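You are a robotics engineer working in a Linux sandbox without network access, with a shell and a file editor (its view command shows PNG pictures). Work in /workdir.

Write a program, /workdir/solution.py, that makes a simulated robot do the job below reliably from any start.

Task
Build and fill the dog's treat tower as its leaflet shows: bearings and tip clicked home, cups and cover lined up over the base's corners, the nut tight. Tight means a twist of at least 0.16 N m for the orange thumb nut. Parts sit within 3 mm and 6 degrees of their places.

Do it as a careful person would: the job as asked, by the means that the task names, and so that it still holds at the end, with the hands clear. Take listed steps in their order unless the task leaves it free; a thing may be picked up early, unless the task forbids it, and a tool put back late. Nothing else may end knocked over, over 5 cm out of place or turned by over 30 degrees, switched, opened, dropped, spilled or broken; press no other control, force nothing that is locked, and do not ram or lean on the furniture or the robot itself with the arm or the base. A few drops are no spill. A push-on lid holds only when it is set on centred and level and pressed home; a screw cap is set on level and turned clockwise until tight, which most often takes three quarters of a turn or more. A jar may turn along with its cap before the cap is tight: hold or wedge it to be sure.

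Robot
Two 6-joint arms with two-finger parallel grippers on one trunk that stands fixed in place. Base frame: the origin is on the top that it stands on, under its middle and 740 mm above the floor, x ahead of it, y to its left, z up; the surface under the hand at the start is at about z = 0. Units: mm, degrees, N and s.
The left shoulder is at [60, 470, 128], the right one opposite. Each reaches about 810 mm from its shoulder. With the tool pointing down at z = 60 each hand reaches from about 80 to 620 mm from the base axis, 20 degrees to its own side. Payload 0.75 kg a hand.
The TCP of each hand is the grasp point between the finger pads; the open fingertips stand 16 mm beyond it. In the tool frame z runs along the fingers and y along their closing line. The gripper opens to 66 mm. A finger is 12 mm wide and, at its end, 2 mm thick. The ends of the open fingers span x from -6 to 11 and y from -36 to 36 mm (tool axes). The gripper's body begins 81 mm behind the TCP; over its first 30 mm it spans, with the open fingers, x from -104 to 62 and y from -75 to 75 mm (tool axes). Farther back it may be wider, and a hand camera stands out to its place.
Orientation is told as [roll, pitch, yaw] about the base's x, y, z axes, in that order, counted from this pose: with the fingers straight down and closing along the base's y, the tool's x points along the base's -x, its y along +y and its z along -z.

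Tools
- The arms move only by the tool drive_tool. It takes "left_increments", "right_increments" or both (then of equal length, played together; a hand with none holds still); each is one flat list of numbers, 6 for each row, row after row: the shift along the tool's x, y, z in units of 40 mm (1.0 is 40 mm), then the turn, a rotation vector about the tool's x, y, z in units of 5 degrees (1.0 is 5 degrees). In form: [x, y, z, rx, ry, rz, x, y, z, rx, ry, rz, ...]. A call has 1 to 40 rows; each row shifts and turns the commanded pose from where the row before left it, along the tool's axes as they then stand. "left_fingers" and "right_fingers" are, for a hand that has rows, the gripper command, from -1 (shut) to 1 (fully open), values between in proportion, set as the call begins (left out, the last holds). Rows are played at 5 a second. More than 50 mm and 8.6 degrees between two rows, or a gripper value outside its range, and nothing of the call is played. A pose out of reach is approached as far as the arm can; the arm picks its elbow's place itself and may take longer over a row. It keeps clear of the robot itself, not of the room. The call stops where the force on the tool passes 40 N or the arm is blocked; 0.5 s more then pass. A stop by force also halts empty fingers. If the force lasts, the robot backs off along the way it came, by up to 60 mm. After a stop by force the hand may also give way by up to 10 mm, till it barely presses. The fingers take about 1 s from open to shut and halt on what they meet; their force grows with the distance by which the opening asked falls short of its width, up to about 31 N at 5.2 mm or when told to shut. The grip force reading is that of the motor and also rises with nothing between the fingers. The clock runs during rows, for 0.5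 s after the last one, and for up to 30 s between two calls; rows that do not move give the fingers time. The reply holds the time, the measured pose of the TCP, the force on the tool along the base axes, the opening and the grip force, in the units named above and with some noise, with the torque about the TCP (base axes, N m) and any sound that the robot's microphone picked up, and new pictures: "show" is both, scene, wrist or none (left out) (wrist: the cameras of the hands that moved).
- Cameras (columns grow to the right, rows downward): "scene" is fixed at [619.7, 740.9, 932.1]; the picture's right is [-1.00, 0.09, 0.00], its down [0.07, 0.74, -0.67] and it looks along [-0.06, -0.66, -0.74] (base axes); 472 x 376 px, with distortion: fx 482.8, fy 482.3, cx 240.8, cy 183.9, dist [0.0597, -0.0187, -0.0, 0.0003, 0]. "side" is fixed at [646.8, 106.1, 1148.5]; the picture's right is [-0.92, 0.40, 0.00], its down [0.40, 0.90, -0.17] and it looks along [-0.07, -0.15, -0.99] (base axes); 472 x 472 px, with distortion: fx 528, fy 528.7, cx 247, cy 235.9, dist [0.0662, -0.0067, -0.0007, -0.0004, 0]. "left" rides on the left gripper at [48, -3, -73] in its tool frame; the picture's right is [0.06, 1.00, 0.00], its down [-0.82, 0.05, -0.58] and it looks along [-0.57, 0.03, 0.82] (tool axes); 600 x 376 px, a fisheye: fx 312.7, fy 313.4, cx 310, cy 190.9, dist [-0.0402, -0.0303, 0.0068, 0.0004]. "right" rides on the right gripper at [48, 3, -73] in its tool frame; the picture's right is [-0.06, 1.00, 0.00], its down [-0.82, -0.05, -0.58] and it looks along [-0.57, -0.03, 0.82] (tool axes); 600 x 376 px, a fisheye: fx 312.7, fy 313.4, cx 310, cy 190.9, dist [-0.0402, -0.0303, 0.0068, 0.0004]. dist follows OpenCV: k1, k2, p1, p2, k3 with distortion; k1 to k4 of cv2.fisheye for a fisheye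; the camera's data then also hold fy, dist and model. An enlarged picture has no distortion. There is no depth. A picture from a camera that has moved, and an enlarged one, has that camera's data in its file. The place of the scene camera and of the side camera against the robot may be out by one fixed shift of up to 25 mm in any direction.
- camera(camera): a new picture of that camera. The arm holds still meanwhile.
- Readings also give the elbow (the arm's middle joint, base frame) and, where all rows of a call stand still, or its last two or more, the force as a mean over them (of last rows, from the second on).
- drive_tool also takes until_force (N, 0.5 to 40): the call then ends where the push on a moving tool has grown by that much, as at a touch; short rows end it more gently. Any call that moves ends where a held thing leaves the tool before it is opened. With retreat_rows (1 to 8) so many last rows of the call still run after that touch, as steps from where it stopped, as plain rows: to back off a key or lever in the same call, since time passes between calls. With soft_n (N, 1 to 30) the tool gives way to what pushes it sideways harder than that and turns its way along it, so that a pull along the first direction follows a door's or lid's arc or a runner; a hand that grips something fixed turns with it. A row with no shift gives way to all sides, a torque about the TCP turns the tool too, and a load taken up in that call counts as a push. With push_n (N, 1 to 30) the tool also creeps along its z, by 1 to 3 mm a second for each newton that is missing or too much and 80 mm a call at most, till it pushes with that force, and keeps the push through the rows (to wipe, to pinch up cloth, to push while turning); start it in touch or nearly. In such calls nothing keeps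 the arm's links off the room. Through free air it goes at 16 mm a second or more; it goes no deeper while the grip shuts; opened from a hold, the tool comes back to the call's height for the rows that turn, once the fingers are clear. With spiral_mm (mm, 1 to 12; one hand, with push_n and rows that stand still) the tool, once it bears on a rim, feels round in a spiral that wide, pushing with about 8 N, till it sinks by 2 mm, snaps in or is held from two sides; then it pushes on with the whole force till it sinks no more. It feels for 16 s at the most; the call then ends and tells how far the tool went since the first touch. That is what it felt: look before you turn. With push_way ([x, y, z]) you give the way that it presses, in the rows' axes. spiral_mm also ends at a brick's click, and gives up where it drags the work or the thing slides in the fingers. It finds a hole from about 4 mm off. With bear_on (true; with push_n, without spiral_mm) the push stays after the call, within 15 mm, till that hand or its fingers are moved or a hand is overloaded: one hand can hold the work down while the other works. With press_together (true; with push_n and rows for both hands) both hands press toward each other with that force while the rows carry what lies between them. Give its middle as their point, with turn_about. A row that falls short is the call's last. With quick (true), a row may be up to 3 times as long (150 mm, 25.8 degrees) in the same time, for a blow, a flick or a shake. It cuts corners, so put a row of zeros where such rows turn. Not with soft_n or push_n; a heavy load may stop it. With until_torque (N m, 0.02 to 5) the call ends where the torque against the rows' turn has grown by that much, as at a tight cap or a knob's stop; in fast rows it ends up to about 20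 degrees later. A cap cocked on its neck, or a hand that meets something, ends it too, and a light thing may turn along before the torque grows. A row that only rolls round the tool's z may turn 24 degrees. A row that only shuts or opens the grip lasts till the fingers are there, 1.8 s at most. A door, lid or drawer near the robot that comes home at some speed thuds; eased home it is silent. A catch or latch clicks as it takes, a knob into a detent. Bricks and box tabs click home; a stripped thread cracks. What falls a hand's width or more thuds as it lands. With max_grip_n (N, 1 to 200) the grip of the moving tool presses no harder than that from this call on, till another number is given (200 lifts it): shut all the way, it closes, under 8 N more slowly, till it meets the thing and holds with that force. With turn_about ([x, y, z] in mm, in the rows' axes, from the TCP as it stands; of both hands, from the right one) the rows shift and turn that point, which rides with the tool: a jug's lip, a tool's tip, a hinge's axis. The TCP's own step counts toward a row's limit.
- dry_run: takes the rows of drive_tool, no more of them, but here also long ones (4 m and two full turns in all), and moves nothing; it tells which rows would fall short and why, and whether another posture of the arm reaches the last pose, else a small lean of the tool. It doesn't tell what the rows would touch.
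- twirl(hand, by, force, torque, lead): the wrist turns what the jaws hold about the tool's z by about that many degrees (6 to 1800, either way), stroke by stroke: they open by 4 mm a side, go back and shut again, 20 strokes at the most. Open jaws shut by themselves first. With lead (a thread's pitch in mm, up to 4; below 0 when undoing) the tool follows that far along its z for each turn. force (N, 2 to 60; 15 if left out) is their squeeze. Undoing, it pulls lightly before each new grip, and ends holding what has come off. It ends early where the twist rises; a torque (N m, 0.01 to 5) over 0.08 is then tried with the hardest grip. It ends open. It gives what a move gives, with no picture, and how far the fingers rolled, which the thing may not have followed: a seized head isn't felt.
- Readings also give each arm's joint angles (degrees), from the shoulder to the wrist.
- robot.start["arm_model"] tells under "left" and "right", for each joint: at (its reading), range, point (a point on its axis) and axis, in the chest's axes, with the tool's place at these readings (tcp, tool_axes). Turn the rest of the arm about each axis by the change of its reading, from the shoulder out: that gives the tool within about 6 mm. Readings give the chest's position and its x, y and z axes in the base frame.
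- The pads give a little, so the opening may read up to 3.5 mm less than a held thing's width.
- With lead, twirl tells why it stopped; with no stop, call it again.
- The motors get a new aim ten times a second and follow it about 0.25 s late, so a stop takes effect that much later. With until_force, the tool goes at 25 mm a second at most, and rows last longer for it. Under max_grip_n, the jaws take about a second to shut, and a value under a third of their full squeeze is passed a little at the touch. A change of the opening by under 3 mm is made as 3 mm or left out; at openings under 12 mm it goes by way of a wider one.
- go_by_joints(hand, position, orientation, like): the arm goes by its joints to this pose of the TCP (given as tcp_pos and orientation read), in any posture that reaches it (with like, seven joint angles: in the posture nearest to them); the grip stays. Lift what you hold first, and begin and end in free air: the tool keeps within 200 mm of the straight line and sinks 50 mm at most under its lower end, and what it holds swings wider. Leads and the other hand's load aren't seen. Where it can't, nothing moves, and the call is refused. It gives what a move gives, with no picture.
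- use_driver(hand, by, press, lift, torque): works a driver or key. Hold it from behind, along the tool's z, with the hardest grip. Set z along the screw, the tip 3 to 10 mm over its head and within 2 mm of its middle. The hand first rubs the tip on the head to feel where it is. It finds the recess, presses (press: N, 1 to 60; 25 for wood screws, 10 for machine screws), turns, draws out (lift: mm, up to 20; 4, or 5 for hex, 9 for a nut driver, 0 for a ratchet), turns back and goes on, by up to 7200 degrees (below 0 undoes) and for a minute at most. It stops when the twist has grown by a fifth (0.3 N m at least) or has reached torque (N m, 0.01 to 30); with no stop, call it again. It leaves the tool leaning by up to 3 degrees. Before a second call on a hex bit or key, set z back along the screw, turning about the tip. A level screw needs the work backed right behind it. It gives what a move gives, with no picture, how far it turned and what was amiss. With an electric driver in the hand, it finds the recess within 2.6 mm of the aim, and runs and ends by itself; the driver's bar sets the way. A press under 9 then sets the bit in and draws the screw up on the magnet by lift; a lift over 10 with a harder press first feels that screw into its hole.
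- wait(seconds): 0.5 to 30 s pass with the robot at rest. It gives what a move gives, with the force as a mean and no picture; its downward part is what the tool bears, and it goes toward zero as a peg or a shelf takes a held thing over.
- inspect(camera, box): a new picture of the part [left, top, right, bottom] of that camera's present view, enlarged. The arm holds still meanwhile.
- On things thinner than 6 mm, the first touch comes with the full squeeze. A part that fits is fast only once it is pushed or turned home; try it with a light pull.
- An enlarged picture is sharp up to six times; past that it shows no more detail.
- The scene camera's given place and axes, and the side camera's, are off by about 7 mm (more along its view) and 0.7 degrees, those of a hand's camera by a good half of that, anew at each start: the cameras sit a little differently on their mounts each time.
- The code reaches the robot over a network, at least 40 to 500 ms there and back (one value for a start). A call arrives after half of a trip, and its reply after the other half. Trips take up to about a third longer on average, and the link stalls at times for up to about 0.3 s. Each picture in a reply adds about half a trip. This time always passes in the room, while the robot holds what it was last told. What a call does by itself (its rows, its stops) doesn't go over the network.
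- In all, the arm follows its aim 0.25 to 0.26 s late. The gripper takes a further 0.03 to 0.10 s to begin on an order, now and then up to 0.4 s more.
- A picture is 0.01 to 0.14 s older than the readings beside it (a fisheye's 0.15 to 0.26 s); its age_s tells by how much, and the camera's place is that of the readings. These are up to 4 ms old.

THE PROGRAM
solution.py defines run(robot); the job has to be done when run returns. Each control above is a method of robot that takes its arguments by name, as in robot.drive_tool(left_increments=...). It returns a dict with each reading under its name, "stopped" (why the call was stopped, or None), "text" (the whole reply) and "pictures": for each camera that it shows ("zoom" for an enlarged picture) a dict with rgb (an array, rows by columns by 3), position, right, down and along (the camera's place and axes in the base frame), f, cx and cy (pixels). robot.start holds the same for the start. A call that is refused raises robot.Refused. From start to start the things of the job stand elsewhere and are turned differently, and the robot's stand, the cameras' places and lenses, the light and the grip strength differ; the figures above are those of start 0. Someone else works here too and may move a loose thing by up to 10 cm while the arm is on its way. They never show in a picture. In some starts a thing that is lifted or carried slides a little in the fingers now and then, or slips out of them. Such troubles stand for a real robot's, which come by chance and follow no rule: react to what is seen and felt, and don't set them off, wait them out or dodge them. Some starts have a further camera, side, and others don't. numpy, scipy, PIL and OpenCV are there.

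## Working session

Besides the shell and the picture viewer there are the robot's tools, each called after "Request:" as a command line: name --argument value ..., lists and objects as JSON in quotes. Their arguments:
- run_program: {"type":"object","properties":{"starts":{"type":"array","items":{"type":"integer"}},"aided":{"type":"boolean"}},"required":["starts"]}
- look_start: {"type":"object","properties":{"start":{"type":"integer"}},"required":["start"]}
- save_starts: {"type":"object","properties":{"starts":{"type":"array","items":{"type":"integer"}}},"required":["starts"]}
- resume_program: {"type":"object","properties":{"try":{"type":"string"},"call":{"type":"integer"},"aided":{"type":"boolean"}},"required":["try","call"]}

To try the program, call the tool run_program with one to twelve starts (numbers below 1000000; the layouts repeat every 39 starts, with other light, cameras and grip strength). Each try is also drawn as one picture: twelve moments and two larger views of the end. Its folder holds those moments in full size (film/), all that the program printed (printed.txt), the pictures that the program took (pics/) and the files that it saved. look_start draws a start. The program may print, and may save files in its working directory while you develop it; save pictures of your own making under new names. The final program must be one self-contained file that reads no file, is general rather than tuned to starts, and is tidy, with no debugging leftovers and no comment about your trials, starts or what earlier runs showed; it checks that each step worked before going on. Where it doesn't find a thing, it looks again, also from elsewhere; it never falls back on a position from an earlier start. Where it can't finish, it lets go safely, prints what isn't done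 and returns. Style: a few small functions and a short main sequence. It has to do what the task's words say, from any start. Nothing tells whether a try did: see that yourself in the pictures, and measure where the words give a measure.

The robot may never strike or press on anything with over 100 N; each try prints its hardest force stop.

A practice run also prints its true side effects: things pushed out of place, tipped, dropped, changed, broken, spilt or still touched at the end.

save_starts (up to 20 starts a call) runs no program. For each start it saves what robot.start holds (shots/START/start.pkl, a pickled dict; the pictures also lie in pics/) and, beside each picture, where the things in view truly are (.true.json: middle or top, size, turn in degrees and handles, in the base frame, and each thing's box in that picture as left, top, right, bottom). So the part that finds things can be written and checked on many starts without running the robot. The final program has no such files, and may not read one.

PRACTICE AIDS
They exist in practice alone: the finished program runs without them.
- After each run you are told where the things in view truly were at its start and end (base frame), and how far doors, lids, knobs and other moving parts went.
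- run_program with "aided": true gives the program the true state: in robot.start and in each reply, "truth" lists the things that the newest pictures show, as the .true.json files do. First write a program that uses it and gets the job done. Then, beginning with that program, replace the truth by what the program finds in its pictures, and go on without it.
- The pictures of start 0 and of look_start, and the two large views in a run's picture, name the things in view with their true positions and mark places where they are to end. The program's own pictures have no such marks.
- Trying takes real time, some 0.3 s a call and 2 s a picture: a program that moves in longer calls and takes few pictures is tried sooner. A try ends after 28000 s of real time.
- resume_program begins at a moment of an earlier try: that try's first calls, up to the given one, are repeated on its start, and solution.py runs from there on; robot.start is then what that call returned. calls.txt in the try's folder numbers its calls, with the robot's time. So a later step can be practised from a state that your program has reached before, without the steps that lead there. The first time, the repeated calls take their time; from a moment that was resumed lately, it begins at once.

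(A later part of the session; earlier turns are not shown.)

View /tmp/scene_a.png

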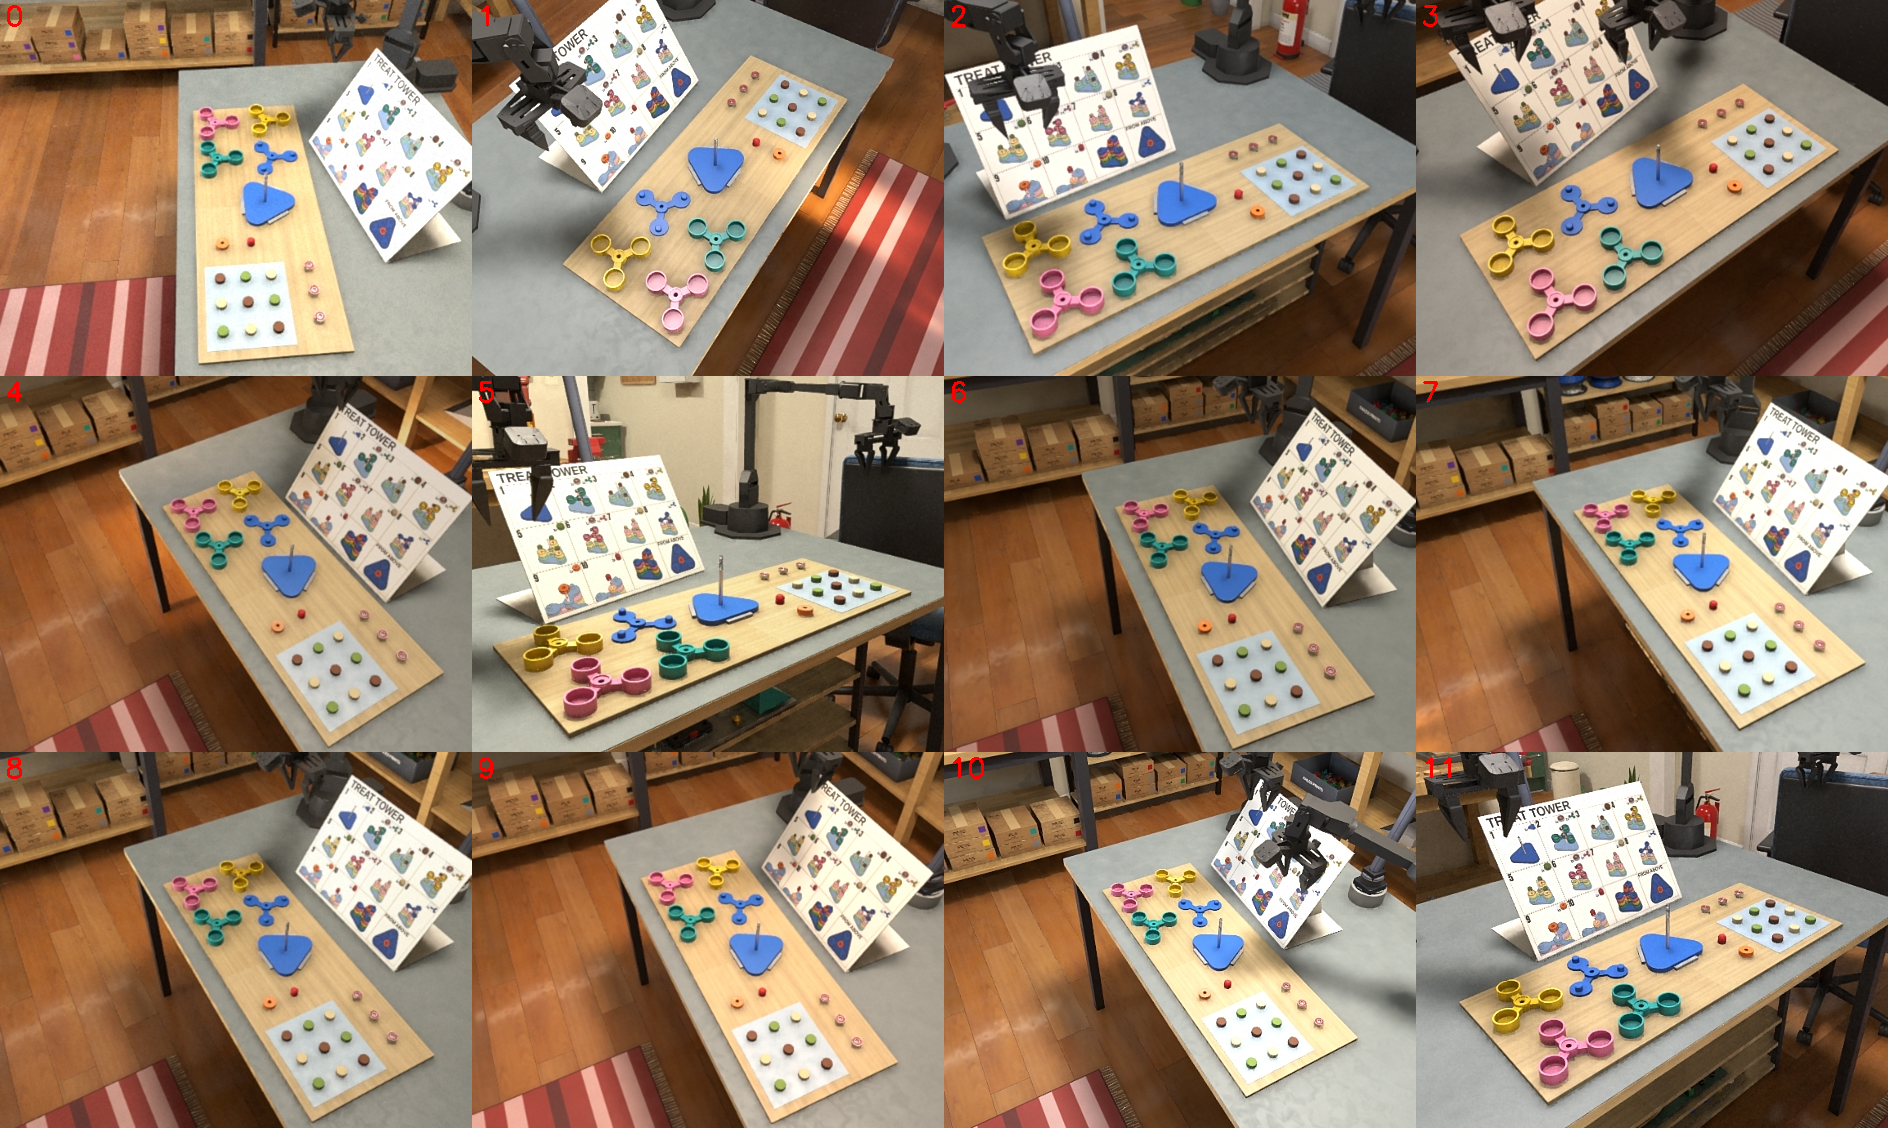

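View /tmp/side_a.png

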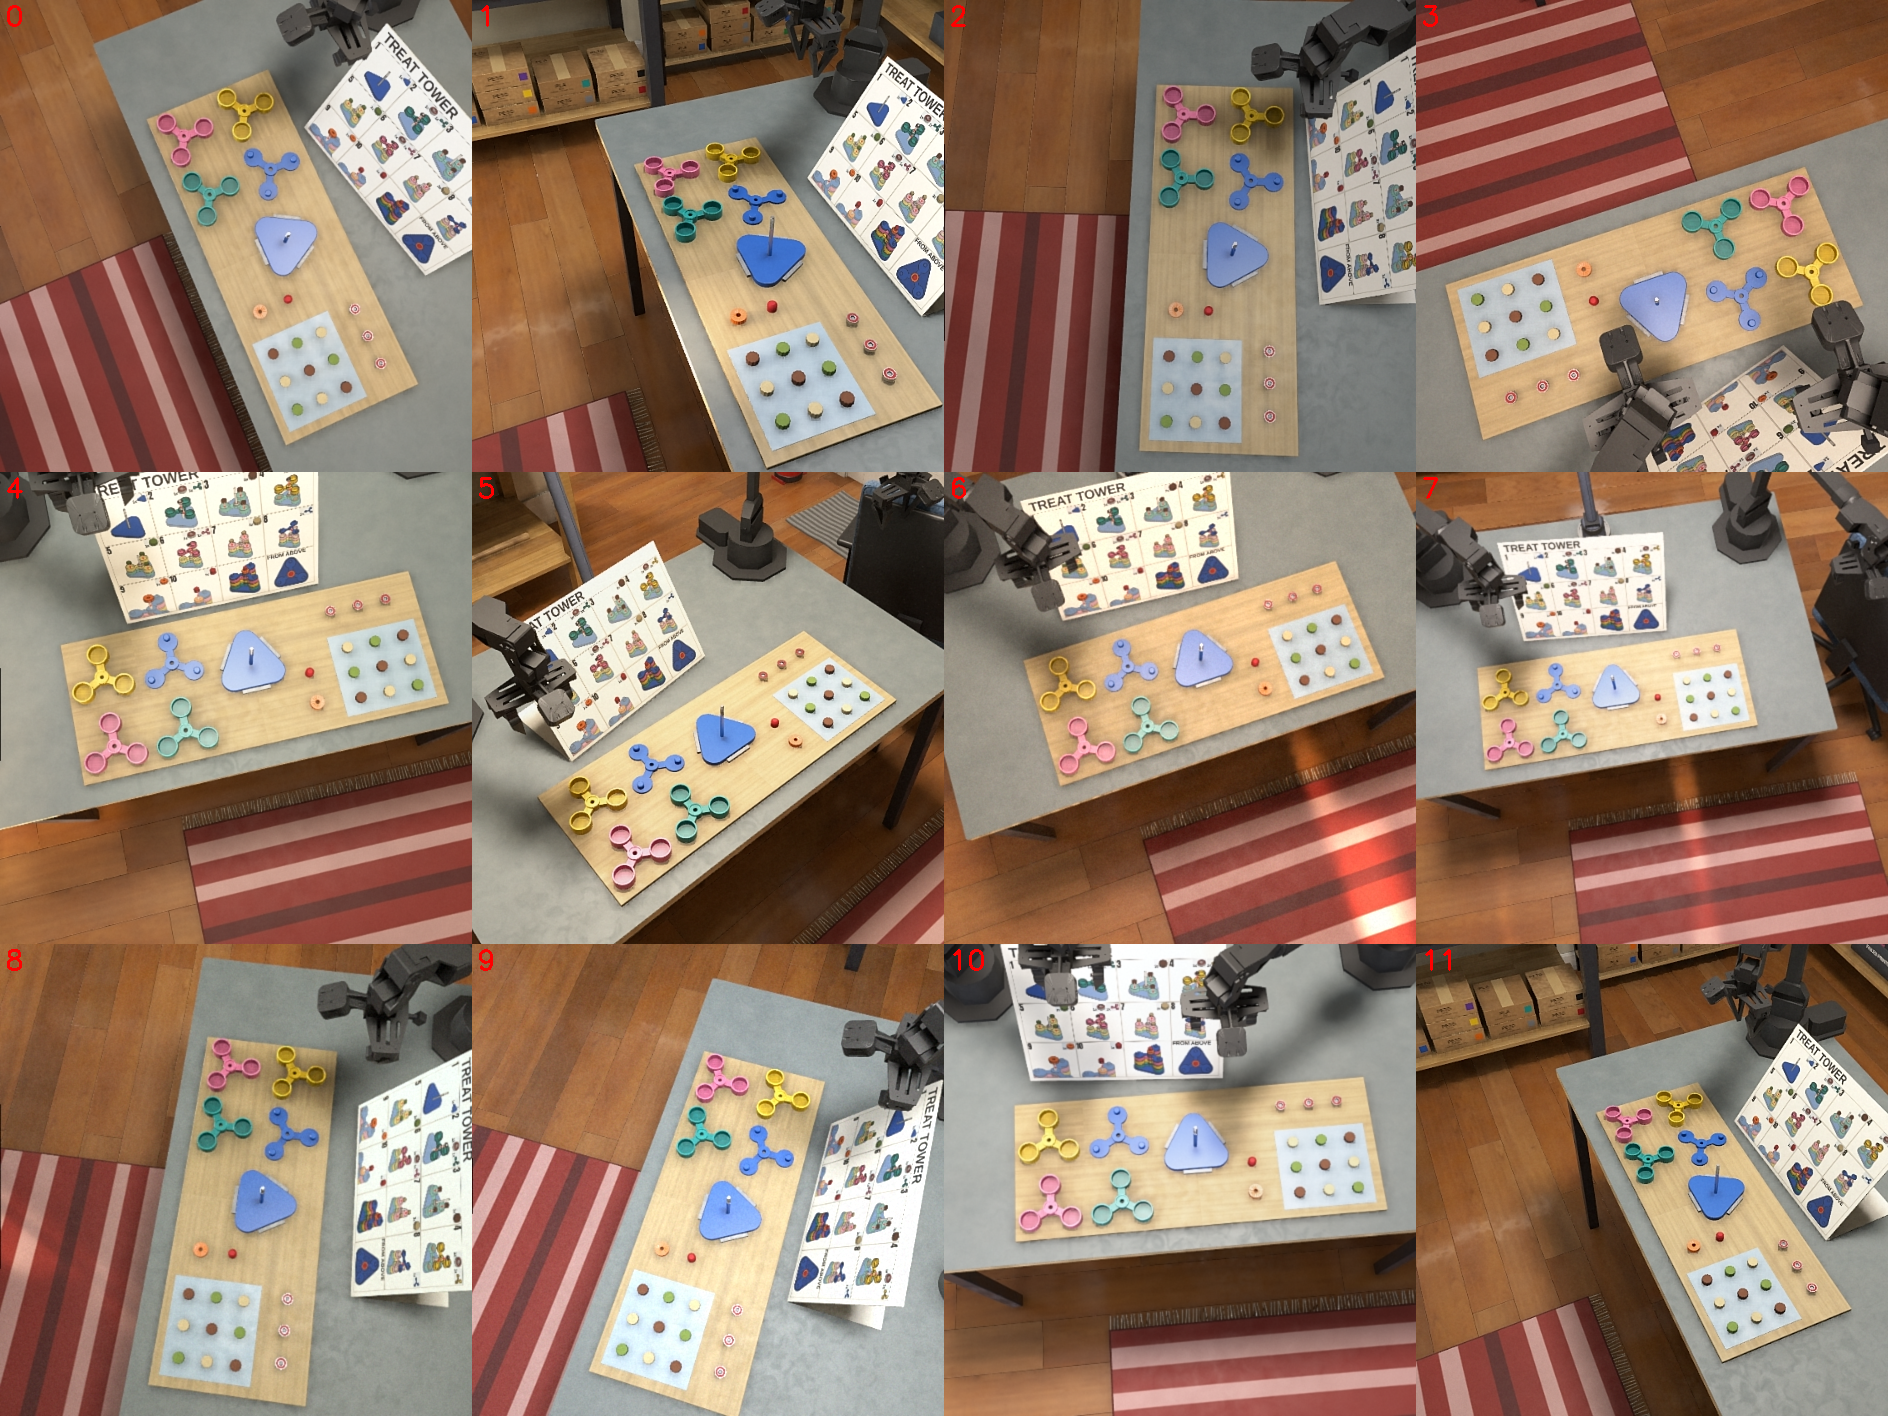

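```bash
cd /workdir; cat > /tmp/truth.py <<'E'
import json,glob,numpy as np
for i in range(39):
    T={}
    for f in glob.glob(f'shots/{i}/pics/*.true.json'):
        for t in json.load(open(f))['things']:
            T[(t['name'],tuple(t['centre']))]=t
    names={}
    for (n,c),t in T.items(): names.setdefault(n,[]).append((c,t['yaw']))
    print(i,{n:len(v) for n,v in names.items() if n not in ('cup tier','liver treat','oat treat','spinach treat','skate bearing','treat tower cover')},sorted(names['cup tier']),names['treat tower cover'],sorted(names['skate bearing'])[0])
E
python3 /tmp/truth.py
cat > solution.py <<'E'
import numpy as np, cv2
def run(robot):
    print([m for m in dir(robot) if not m.startswith('_')])
    for cam,box in (('side',[85,0,325,150]),('side',[85,0,205,80]),('side',[190,0,320,80]),('side',[90,60,215,150]),('side',[200,50,325,140]),
                    ('side',[210,150,330,250]),('side',[60,160,220,310]),('side',[300,110,440,250])):
        r=robot.inspect(camera=cam,box=box)
        print(r['text'], {k:(v if k!='rgb' else v.shape) for k,v in r['pictures']['zoom'].items()})
E
```

```text
0 {} [((455.0, -315.0, 19.0), 90.0), ((601.0, -315.0, 19.0), 90.0), ((601.0, -170.0, 19.0), 90.0)] [((455.0, -170.0, 17.0), 90.0)] ((430.0, 180.0, 19.0), 90.0)
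1 {} [((455.0, -315.0, 19.0), 90.0), ((601.0, -315.0, 19.0), 90.0), ((601.0, -170.0, 19.0), 90.0)] [((455.0, -170.0, 17.0), 90.0)] ((430.0, 180.0, 19.0), 90.0)
2 {} [((455.0, -315.0, 19.0), 90.0), ((601.0, -315.0, 19.0), 90.0), ((601.0, -170.0, 19.0), 90.0)] [((455.0, -170.0, 17.0), 90.0)] ((430.0, 180.0, 19.0), 90.0)
3 {} [((455.0, -315.0, 19.0), 90.0), ((601.0, -315.0, 19.0), 90.0), ((601.0, -170.0, 19.0), 90.0)] [((455.0, -170.0, 17.0), 90.0)] ((430.0, 180.0, 19.0), 90.0)
4 {} [((455.0, -315.0, 19.0), 90.0), ((601.0, -315.0, 19.0), 90.0), ((601.0, -170.0, 19.0), 90.0)] [((455.0, -170.0, 17.0), 90.0)] ((430.0, 180.0, 19.0), 90.0)
5 {} [((455.0, -315.0, 19.0), 90.0), ((601.0, -315.0, 19.0), 90.0), ((601.0, -170.0, 19.0), 90.0)] [((455.0, -170.0, 17.0), 90.0)] ((430.0, 180.0, 19.0), 90.0)
6 {} [((455.0, -315.0, 19.0), 90.0), ((601.0, -315.0, 19.0), 90.0), ((601.0, -170.0, 19.0), 90.0)] [((455.0, -170.0, 17.0), 90.0)] ((430.0, 180.0, 19.0), 90.0)
7 {} [((455.0, -315.0, 19.0), 90.0), ((601.0, -315.0, 19.0), 90.0), ((601.0, -170.0, 19.0), 90.0)] [((455.0, -170.0, 17.0), 90.0)] ((430.0, 180.0, 19.0), 90.0)
8 {} [((455.0, -315.0, 19.0), 90.0), ((601.0, -315.0, 19.0), 90.0), ((601.0, -170.0, 19.0), 90.0)] [((455.0, -170.0, 17.0), 90.0)] ((430.0, 180.0, 19.0), 90.0)
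9 {} [((455.0, -315.0, 19.0), 90.0), ((601.0, -315.0, 19.0), 90.0), ((601.0, -170.0, 19.0), 90.0)] [((455.0, -170.0, 17.0), 90.0)] ((430.0, 180.0, 19.0), 90.0)
10 {} [((455.0, -315.0, 19.0), 90.0), ((601.0, -315.0, 19.0), 90.0), ((601.0, -170.0, 19.0), 90.0)] [((455.0, -170.0, 17.0), 90.0)] ((430.0, 180.0, 19.0), 90.0)
11 {} [((455.0, -315.0, 19.0), 90.0), ((601.0, -315.0, 19.0), 90.0), ((601.0, -170.0, 19.0), 90.0)] [((455.0, -170.0, 17.0), 90.0)] ((430.0, 180.0, 19.0), 90.0)
12 {} [((455.0, -315.0, 19.0), 90.0), ((601.0, -315.0, 19.0), 90.0), ((601.0, -170.0, 19.0), 90.0)] [((455.0, -170.0, 17.0), 90.0)] ((430.0, 180.0, 19.0), 90.0)
13 {} [((455.0, -315.0, 19.0), 90.0), ((601.0, -315.0, 19.0), 90.0), ((601.0, -170.0, 19.0), 90.0)] [((455.0, -170.0, 17.0), 90.0)] ((430.0, 180.0, 19.0), 90.0)
14 {} [((455.0, -315.0, 19.0), 90.0), ((601.0, -315.0, 19.0), 90.0), ((601.0, -170.0, 19.0), 90.0)] [((455.0, -170.0, 17.0), 90.0)] ((430.0, 180.0, 19.0), 90.0)
15 {} [((455.0, -315.0, 19.0), 90.0), ((601.0, -315.0, 19.0), 90.0), ((601.0, -170.0, 19.0), 90.0)] [((455.0, -170.0, 17.0), 90.0)] ((430.0, 180.0, 19.0), 90.0)
16 {} [((455.0, -315.0, 19.0), 90.0), ((601.0, -315.0, 19.0), 90.0), ((601.0, -170.0, 19.0), 90.0)] [((455.0, -170.0, 17.0), 90.0)] ((430.0, 180.0, 19.0), 90.0)
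17 {} [((455.0, -315.0, 19.0), 90.0), ((601.0, -315.0, 19.0), 90.0), ((601.0, -170.0, 19.0), 90.0)] [((455.0, -170.0, 17.0), 90.0)] ((430.0, 180.0, 19.0), 90.0)
18 {} [((455.0, -315.0, 19.0), 90.0), ((601.0, -315.0, 19.0), 90.0), ((601.0, -170.0, 19.0), 90.0)] [((455.0, -170.0, 17.0), 90.0)] ((430.0, 180.0, 19.0), 90.0)
19 {} [((455.0, -315.0, 19.0), 90.0), ((601.0, -315.0, 19.0), 90.0), ((601.0, -170.0, 19.0), 90.0)] [((455.0, -170.0, 17.0), 90.0)] ((430.0, 180.0, 19.0), 90.0)
20 {} [((455.0, -315.0, 19.0), 90.0), ((601.0, -315.0, 19.0), 90.0), ((601.0, -170.0, 19.0), 90.0)] [((455.0, -170.0, 17.0), 90.0)] ((430.0, 180.0, 19.0), 90.0)
21 {} [((455.0, -315.0, 19.0), 90.0), ((601.0, -315.0, 19.0), 90.0), ((601.0, -170.0, 19.0), 90.0)] [((455.0, -170.0, 17.0), 90.0)] ((430.0, 180.0, 19.0), 90.0)
22 {} [((405.0, -365.0, 19.0), 90.0), ((551.0, -365.0, 19.0), 90.0), ((551.0, -220.0, 19.0), 90.0)] [((405.0, -220.0, 17.0), 90.0)] ((380.0, 130.0, 19.0), 90.0)
23 {} [((455.0, -315.0, 19.0), 90.0), ((601.0, -315.0, 19.0), 90.0), ((601.0, -170.0, 19.0), 90.0)] [((455.0, -170.0, 17.0), 90.0)] ((430.0, 180.0, 19.0), 90.0)
24 {} [((455.0, -315.0, 19.0), 90.0), ((601.0, -315.0, 19.0), 90.0), ((601.0, -170.0, 19.0), 90.0)] [((455.0, -170.0, 17.0), 90.0)] ((430.0, 180.0, 19.0), 90.0)
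25 {} [((455.0, -315.0, 19.0), 90.0), ((601.0, -315.0, 19.0), 90.0), ((601.0, -170.0, 19.0), 90.0)] [((455.0, -170.0, 17.0), 90.0)] ((430.0, 180.0, 19.0), 90.0)
26 {} [((455.0, -315.0, 19.0), 90.0), ((601.0, -315.0, 19.0), 90.0), ((601.0, -170.0, 19.0), 90.0)] [((455.0, -170.0, 17.0), 90.0)] ((430.0, 180.0, 19.0), 90.0)
27 {} [((455.0, -315.0, 19.0), 90.0), ((601.0, -315.0, 19.0), 90.0), ((601.0, -170.0, 19.0), 90.0)] [((455.0, -170.0, 17.0), 90.0)] ((430.0, 180.0, 19.0), 90.0)
28 {} [((455.0, -315.0, 19.0), 90.0), ((601.0, -315.0, 19.0), 90.0), ((601.0, -170.0, 19.0), 90.0)] [((455.0, -170.0, 17.0), 90.0)] ((430.0, 180.0, 19.0), 90.0)
29 {} [((455.0, -315.0, 19.0), 90.0), ((601.0, -315.0, 19.0), 90.0), ((601.0, -170.0, 19.0), 90.0)] [((455.0, -170.0, 17.0), 90.0)] ((430.0, 180.0, 19.0), 90.0)
30 {} [((455.0, -315.0, 19.0), 90.0), ((601.0, -315.0, 19.0), 90.0), ((601.0, -170.0, 19.0), 90.0)] [((455.0, -170.0, 17.0), 90.0)] ((430.0, 180.0, 19.0), 90.0)
31 {} [((455.0, -315.0, 19.0), 90.0), ((601.0, -315.0, 19.0), 90.0), ((601.0, -170.0, 19.0), 90.0)] [((455.0, -170.0, 17.0), 90.0)] ((430.0, 180.0, 19.0), 90.0)
32 {} [((455.0, -315.0, 19.0), 90.0), ((601.0, -315.0, 19.0), 90.0), ((601.0, -170.0, 19.0), 90.0)] [((455.0, -170.0, 17.0), 90.0)] ((430.0, 180.0, 19.0), 90.0)
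33 {} [((405.0, -365.0, 19.0), 90.0), ((551.0, -365.0, 19.0), 90.0), ((551.0, -220.0, 19.0), 90.0)] [((405.0, -220.0, 17.0), 90.0)] ((380.0, 130.0, 19.0), 90.0)
34 {} [((455.0, -315.0, 19.0), 90.0), ((601.0, -315.0, 19.0), 90.0), ((601.0, -170.0, 19.0), 90.0)] [((455.0, -170.0, 17.0), 90.0)] ((430.0, 180.0, 19.0), 90.0)
35 {} [((455.0, -315.0, 19.0), 90.0), ((601.0, -315.0, 19.0), 90.0), ((601.0, -170.0, 19.0), 90.0)] [((455.0, -170.0, 17.0), 90.0)] ((430.0, 180.0, 19.0), 90.0)
36 {} [((405.0, -365.0, 19.0), 90.0), ((551.0, -365.0, 19.0), 90.0), ((551.0, -220.0, 19.0), 90.0)] [((405.0, -220.0, 17.0), 90.0)] ((380.0, 130.0, 19.0), 90.0)
37 {} [((455.0, -315.0, 19.0), 90.0), ((601.0, -315.0, 19.0), 90.0), ((601.0, -170.0, 19.0), 90.0)] [((455.0, -170.0, 17.0), 90.0)] ((430.0, 180.0, 19.0), 90.0)
38 {} [((455.0, -315.0, 19.0), 90.0), ((601.0, -315.0, 19.0), 90.0), ((601.0, -170.0, 19.0), 90.0)] [((455.0, -170.0, 17.0), 90.0)] ((430.0, 180.0, 19.0), 90.0)
```

Request:
run_program --starts '[4]'

```text
start 4: the program ran to its end; ended at 2 s after 8 calls; force stops 0; side effects: none; picture: runs/003_start4/film.png
truly, at the start (base frame, mm): cup tier middle [601.0, -170.0, 19.0], turned 90.0 degrees; liver treat middle [625.0, 195.0, 17.0], turned 90.0 degrees; liver treat middle [570.0, 255.0, 17.0], turned 140.0 degrees; liver treat middle [515.0, 315.0, 17.0], turned -170.0 degrees; cup tier middle [455.0, -315.0, 19.0], turned 90.0 degrees; spinach treat middle [570.0, 195.0, 17.0], turned 115.0 degrees; spinach treat middle [515.0, 255.0, 17.0], turned 165.0 degrees; spinach treat middle [625.0, 315.0, 17.0], turned -145.0 degrees; cup tier middle [601.0, -315.0, 19.0], turned 90.0 degrees; oat treat middle [515.0, 195.0, 17.0], turned 140.0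 degrees; oat treat middle [625.0, 255.0, 17.0], turned -170.0 degrees; oat treat middle [570.0, 315.0, 17.0], turned -120.0 degrees; treat tower cover middle [455.0, -170.0, 17.0], turned 90.0 degrees; skate bearing middle [430.0, 180.0, 19.0], turned 90.0 degrees; skate bearing middle [430.0, 240.0, 19.0], turned 90.0 degrees; skate bearing middle [430.0, 300.0, 19.0], turned 90.0 degrees
truly, at the end (base frame, mm): cup tier middle [601.0, -170.0, 19.0], turned 90.0 degrees; liver treat middle [625.0, 195.0, 17.0], turned 90.0 degrees; liver treat middle [570.0, 255.0, 17.0], turned 140.0 degrees; liver treat middle [515.0, 315.0, 17.0], turned -170.0 degrees; cup tier middle [455.0, -315.0, 19.0], turned 90.0 degrees; spinach treat middle [570.0, 195.0, 17.0], turned 115.0 degrees; spinach treat middle [515.0, 255.0, 17.0], turned 165.0 degrees; spinach treat middle [625.0, 315.0, 17.0], turned -145.0 degrees; cup tier middle [601.0, -315.0, 19.0], turned 90.0 degrees; oat treat middle [515.0, 195.0, 17.0], turned 140.0 degrees; oat treat middle [625.0, 255.0, 17.0], turned -170.0 degrees; oat treat middle [570.0, 315.0, 17.0], turned -120.0 degrees; treat tower cover middle [455.0, -170.0, 17.0], turned 90.0 degrees; skate bearing middle [430.0, 180.0, 19.0], turned 90.0 degrees; skate bearing middle [430.0, 240.0, 19.0], turned 90.0 degrees; skate bearing middle [430.0, 300.0, 19.0], turned 90.0 degrees
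['Refused', 'start']
1.98 times; it has an f, cx and cy of its own {'position': array([ 814.4,  -81.7, 1097.9]), 'right': array([0.2221, 0.975 , 0.    ]), 'down': array([ 0.9542, -0.2174, -0.2055]), 'along': array([-0.2004,  0.0456, -0.9787]), 'f': 1062.6, 'cx': 318.0, 'cy': 482.0, 'age_s': 0.042, 'rgb': (472, 472, 3)}
3.98 times; it has an f, cx and cy of its own {'position': array([ 814.4,  -81.7, 1097.9]), 'right': array([0.2221, 0.975 , 0.    ]), 'down': array([ 0.9542, -0.2174, -0.2055]), 'along': array([-0.2004,  0.0456, -0.9787]), 'f': 2134.0, 'cx': 636.5, 'cy': 968.1, 'age_s': 0.042, 'rgb': (472, 472, 3)}
3.65 times; it has an f, cx and cy of its own {'position': array([ 814.4,  -81.7, 1097.9]), 'right': array([0.2221, 0.975 , 0.    ]), 'down': array([ 0.9542, -0.2174, -0.2055]), 'along': array([-0.2004,  0.0456, -0.9787]), 'f': 1961.4, 'cx': 206.7, 'cy': 889.8, 'age_s': 0.042, 'rgb': (472, 472, 3)}
3.80 times; it has an f, cx and cy of its own {'position': array([ 814.4,  -81.7, 1097.9]), 'right': array([0.2221, 0.975 , 0.    ]), 'down': array([ 0.9542, -0.2174, -0.2055]), 'along': array([-0.2004,  0.0456, -0.9787]), 'f': 2042.0, 'cx': 592.7, 'cy': 729.3, 'age_s': 0.042, 'rgb': (472, 472, 3)}
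3.79 times; it has an f, cx and cy of its own {'position': array([ 814.4,  -81.7, 1097.9]), 'right': array([0.2221, 0.975 , 0.    ]), 'down': array([ 0.9542, -0.2174, -0.2055]), 'along': array([-0.2004,  0.0456, -0.9787]), 'f': 2032.5, 'cx': 177.5, 'cy': 765.2, 'age_s': 0.052, 'rgb': (472, 472, 3)}
3.94 times; it has an f, cx and cy of its own {'position': array([ 814.4,  -81.7, 1097.9]), 'right': array([0.2221, 0.975 , 0.    ]), 'down': array([ 0.9542, -0.2174, -0.2055]), 'along': array([-0.2004,  0.0456, -0.9787]), 'f': 2112.0, 'cx': 145.6, 'cy': 376.7, 'age_s': 0.062, 'rgb': (472, 472, 3)}
2.98 times; it has an f, cx and cy of its own {'position': array([ 814.4,  -81.7, 1097.9]), 'right': array([0.2221, 0.975 , 0.    ]), 'down': array([ 0.9542, -0.2174, -0.2055]), 'along': array([-0.2004,  0.0456, -0.9787]), 'f': 1598.0, 'cx': 552.3, 'cy': 238.4, 'age_s': 0.061, 'rgb': (472, 472, 3)}
3.39 times; it has an f, cx and cy of its own {'position': array([ 814.4,  -81.7, 1097.9]), 'right': array([0.2221, 0.975 , 0.    ]), 'down': array([ 0.9542, -0.2174, -0.2055]), 'along': array([-0.2004,  0.0456, -0.9787]), 'f': 1819.9, 'cx': -178.4, 'cy': 424.2, 'age_s': 0.051, 'rgb': (472, 472, 3)}
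```

```bash
cd /workdir; ls -R runs | head -50; cat runs/003_start4/calls.txt; python3 -c "
import cv2,glob,numpy as np
fs=sorted(glob.glob('runs/003_start4/pics/*zoom*.png'));print(fs)
ims=[cv2.imread(f) for f in fs]
cv2.imwrite('/tmp/a.png',cv2.resize(np.vstack([np.hstack(ims[1:3]),np.hstack(ims[3:5])]),None,fx=1.6,fy=1.6,interpolation=cv2.INTER_CUBIC))
cv2.imwrite('/tmp/b.png',np.hstack(ims[5:8]))
"
```

```text
runs:
003_start4

runs/003_start4:
calls.txt
film
film.png
pics
printed.txt
solution.py

runs/003_start4/film:
00_0s.png
01_0s.png
02_0s.png
03_0s.png
04_0s.png
05_0s.png
06_2s.png
07_2s.png
08_2s.png
09_2s.png
10_2s.png
11_2s.png

runs/003_start4/pics:
000_left.json
000_left.png
000_right.json
000_right.png
000_scene.json
000_scene.png
000_side.json
000_side.png
001_zoom.json
001_zoom.png
002_zoom.json
002_zoom.png
003_zoom.json
003_zoom.png
004_zoom.json
004_zoom.png
005_zoom.json
005_zoom.png
006_zoom.json
006_zoom.png
007_zoom.json
007_zoom.png
008_zoom.json
008_zoom.png
1 0.1 s inspect
2 0.3 s inspect
3 0.5 s inspect
4 0.7 s inspect
5 0.9 s inspect
6 1.1 s inspect
7 1.3 s inspect
8 1.5 s inspect
['runs/003_start4/pics/001_zoom.png', 'runs/003_start4/pics/002_zoom.png', 'runs/003_start4/pics/003_zoom.png', 'runs/003_start4/pics/004_zoom.png', 'runs/003_start4/pics/005_zoom.png', 'runs/003_start4/pics/006_zoom.png', 'runs/003_start4/pics/007_zoom.png', 'runs/003_start4/pics/008_zoom.png']
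```

View /tmp/a.png

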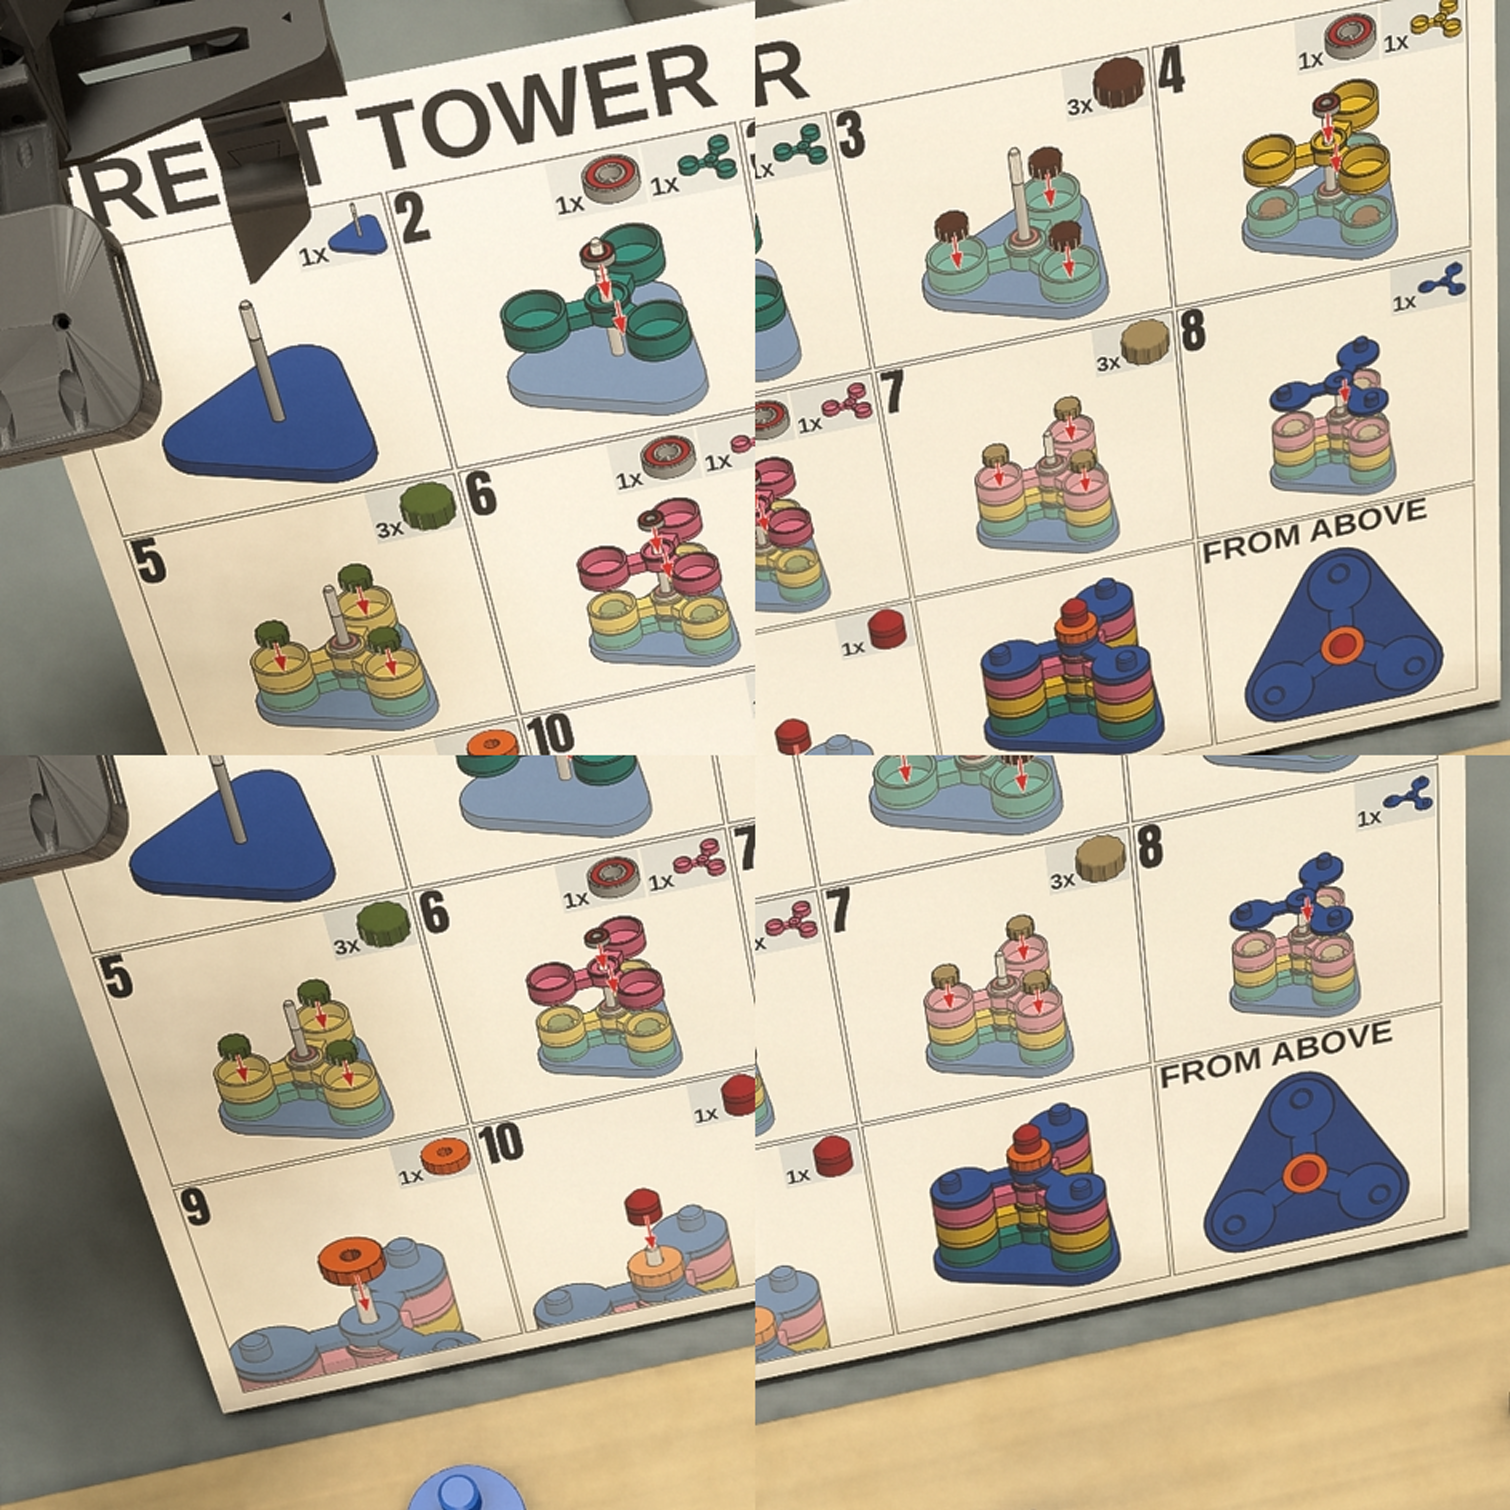

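View /tmp/b.png

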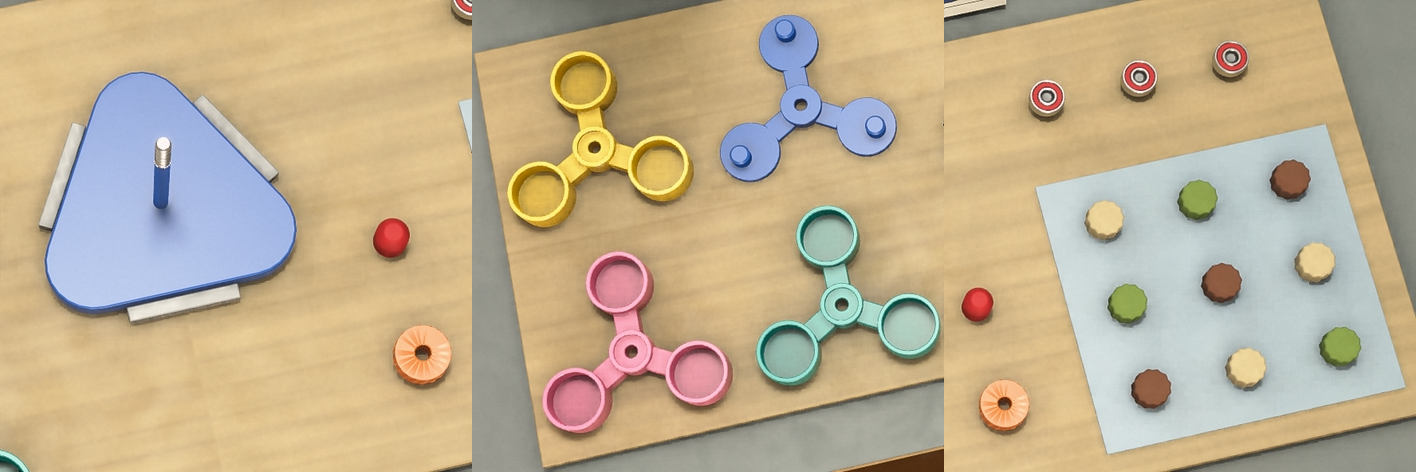

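```bash
cd /workdir; mkdir -p dev
cat > solution.py <<'E'
import numpy as np, cv2
def proj(p,X):
    d=np.array(X,float)-p['position']; x=d@p['right']/(d@p['along']); y=d@p['down']/(d@p['along'])
    k=p['dist']; r=x*x+y*y; s=1+k[0]*r+k[1]*r*r
    return p['f']*x*s+p['cx'],p['fy']*y*s+p['cy']
def run(robot):
    for cam in ('scene','side'):
        p=robot.start['pictures'][cam]
        for X in ((520,0,50),(601,-315,19),(455,-170,19),(560,120,15),(430,240,15),(570,255,15)):
            u,v=proj(p,X)
            robot.inspect(camera=cam,box=[int(u-40),int(v-40),int(u+40),int(v+40)])
E
```

```text
(no output)
```

Request:
run_program --starts '[5]'

```text
start 5: the program ran to its end; ended at 3 s after 12 calls; force stops 0; side effects: none; picture: runs/004_start5/film.png
truly, at the start (base frame, mm): cup tier middle [601.0, -170.0, 19.0], turned 90.0 degrees; liver treat middle [625.0, 195.0, 17.0], turned 90.0 degrees; liver treat middle [570.0, 255.0, 17.0], turned 140.0 degrees; liver treat middle [515.0, 315.0, 17.0], turned -170.0 degrees; cup tier middle [455.0, -315.0, 19.0], turned 90.0 degrees; spinach treat middle [570.0, 195.0, 17.0], turned 115.0 degrees; spinach treat middle [515.0, 255.0, 17.0], turned 165.0 degrees; spinach treat middle [625.0, 315.0, 17.0], turned -145.0 degrees; cup tier middle [601.0, -315.0, 19.0], turned 90.0 degrees; oat treat middle [515.0, 195.0, 17.0], turned 140.0 degrees; oat treat middle [625.0, 255.0, 17.0], turned -170.0 degrees; oat treat middle [570.0, 315.0, 17.0], turned -120.0 degrees; treat tower cover middle [455.0, -170.0, 17.0], turned 90.0 degrees; skate bearing middle [430.0, 180.0, 19.0], turned 90.0 degrees; skate bearing middle [430.0, 240.0, 19.0], turned 90.0 degrees; skate bearing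 middle [430.0, 300.0, 19.0], turned 90.0 degrees
truly, at the end (base frame, mm): cup tier middle [601.0, -170.0, 19.0], turned 90.0 degrees; liver treat middle [625.0, 195.0, 17.0], turned 90.0 degrees; liver treat middle [570.0, 255.0, 17.0], turned 140.0 degrees; liver treat middle [515.0, 315.0, 17.0], turned -170.0 degrees; cup tier middle [455.0, -315.0, 19.0], turned 90.0 degrees; spinach treat middle [570.0, 195.0, 17.0], turned 115.0 degrees; spinach treat middle [515.0, 255.0, 17.0], turned 165.0 degrees; spinach treat middle [625.0, 315.0, 17.0], turned -145.0 degrees; cup tier middle [601.0, -315.0, 19.0], turned 90.0 degrees; oat treat middle [515.0, 195.0, 17.0], turned 140.0 degrees; oat treat middle [625.0, 255.0, 17.0], turned -170.0 degrees; oat treat middle [570.0, 315.0, 17.0], turned -120.0 degrees; treat tower cover middle [455.0, -170.0, 17.0], turned 90.0 degrees; skate bearing middle [430.0, 180.0, 19.0], turned 90.0 degrees; skate bearing middle [430.0, 240.0, 19.0], turned 90.0 degrees; skate bearing middle [430.0, 300.0, 19.0], turned 90.0 degrees
```

```bash
cd /workdir; cat > dev/m.py <<'E'
import sys,cv2,numpy as np
# montage: m.py out cols scale files...
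out,cols,sc=sys.argv[1],int(sys.argv[2]),float(sys.argv[3])
ims=[]
for f in sys.argv[4:]:
    im=cv2.resize(cv2.imread(f),None,fx=sc,fy=sc,interpolation=cv2.INTER_AREA if sc<1 else cv2.INTER_CUBIC)
    cv2.putText(im,f.split('/')[-1][:-4],(4,14),0,0.45,(0,0,255),1); ims.append(im)
H=max(i.shape[0] for i in ims);W=max(i.shape[1] for i in ims)
ims=[cv2.copyMakeBorder(i,0,H-i.shape[0],0,W-i.shape[1],0) for i in ims]
while len(ims)%cols: ims.append(ims[0]*0)
cv2.imwrite(out,np.vstack([np.hstack(ims[k:k+cols]) for k in range(0,len(ims),cols)]))
E
python3 dev/m.py /tmp/a.png 3 1.2 runs/004_start5/pics/00[1-6]_zoom.png
```

```text
(no output)
```

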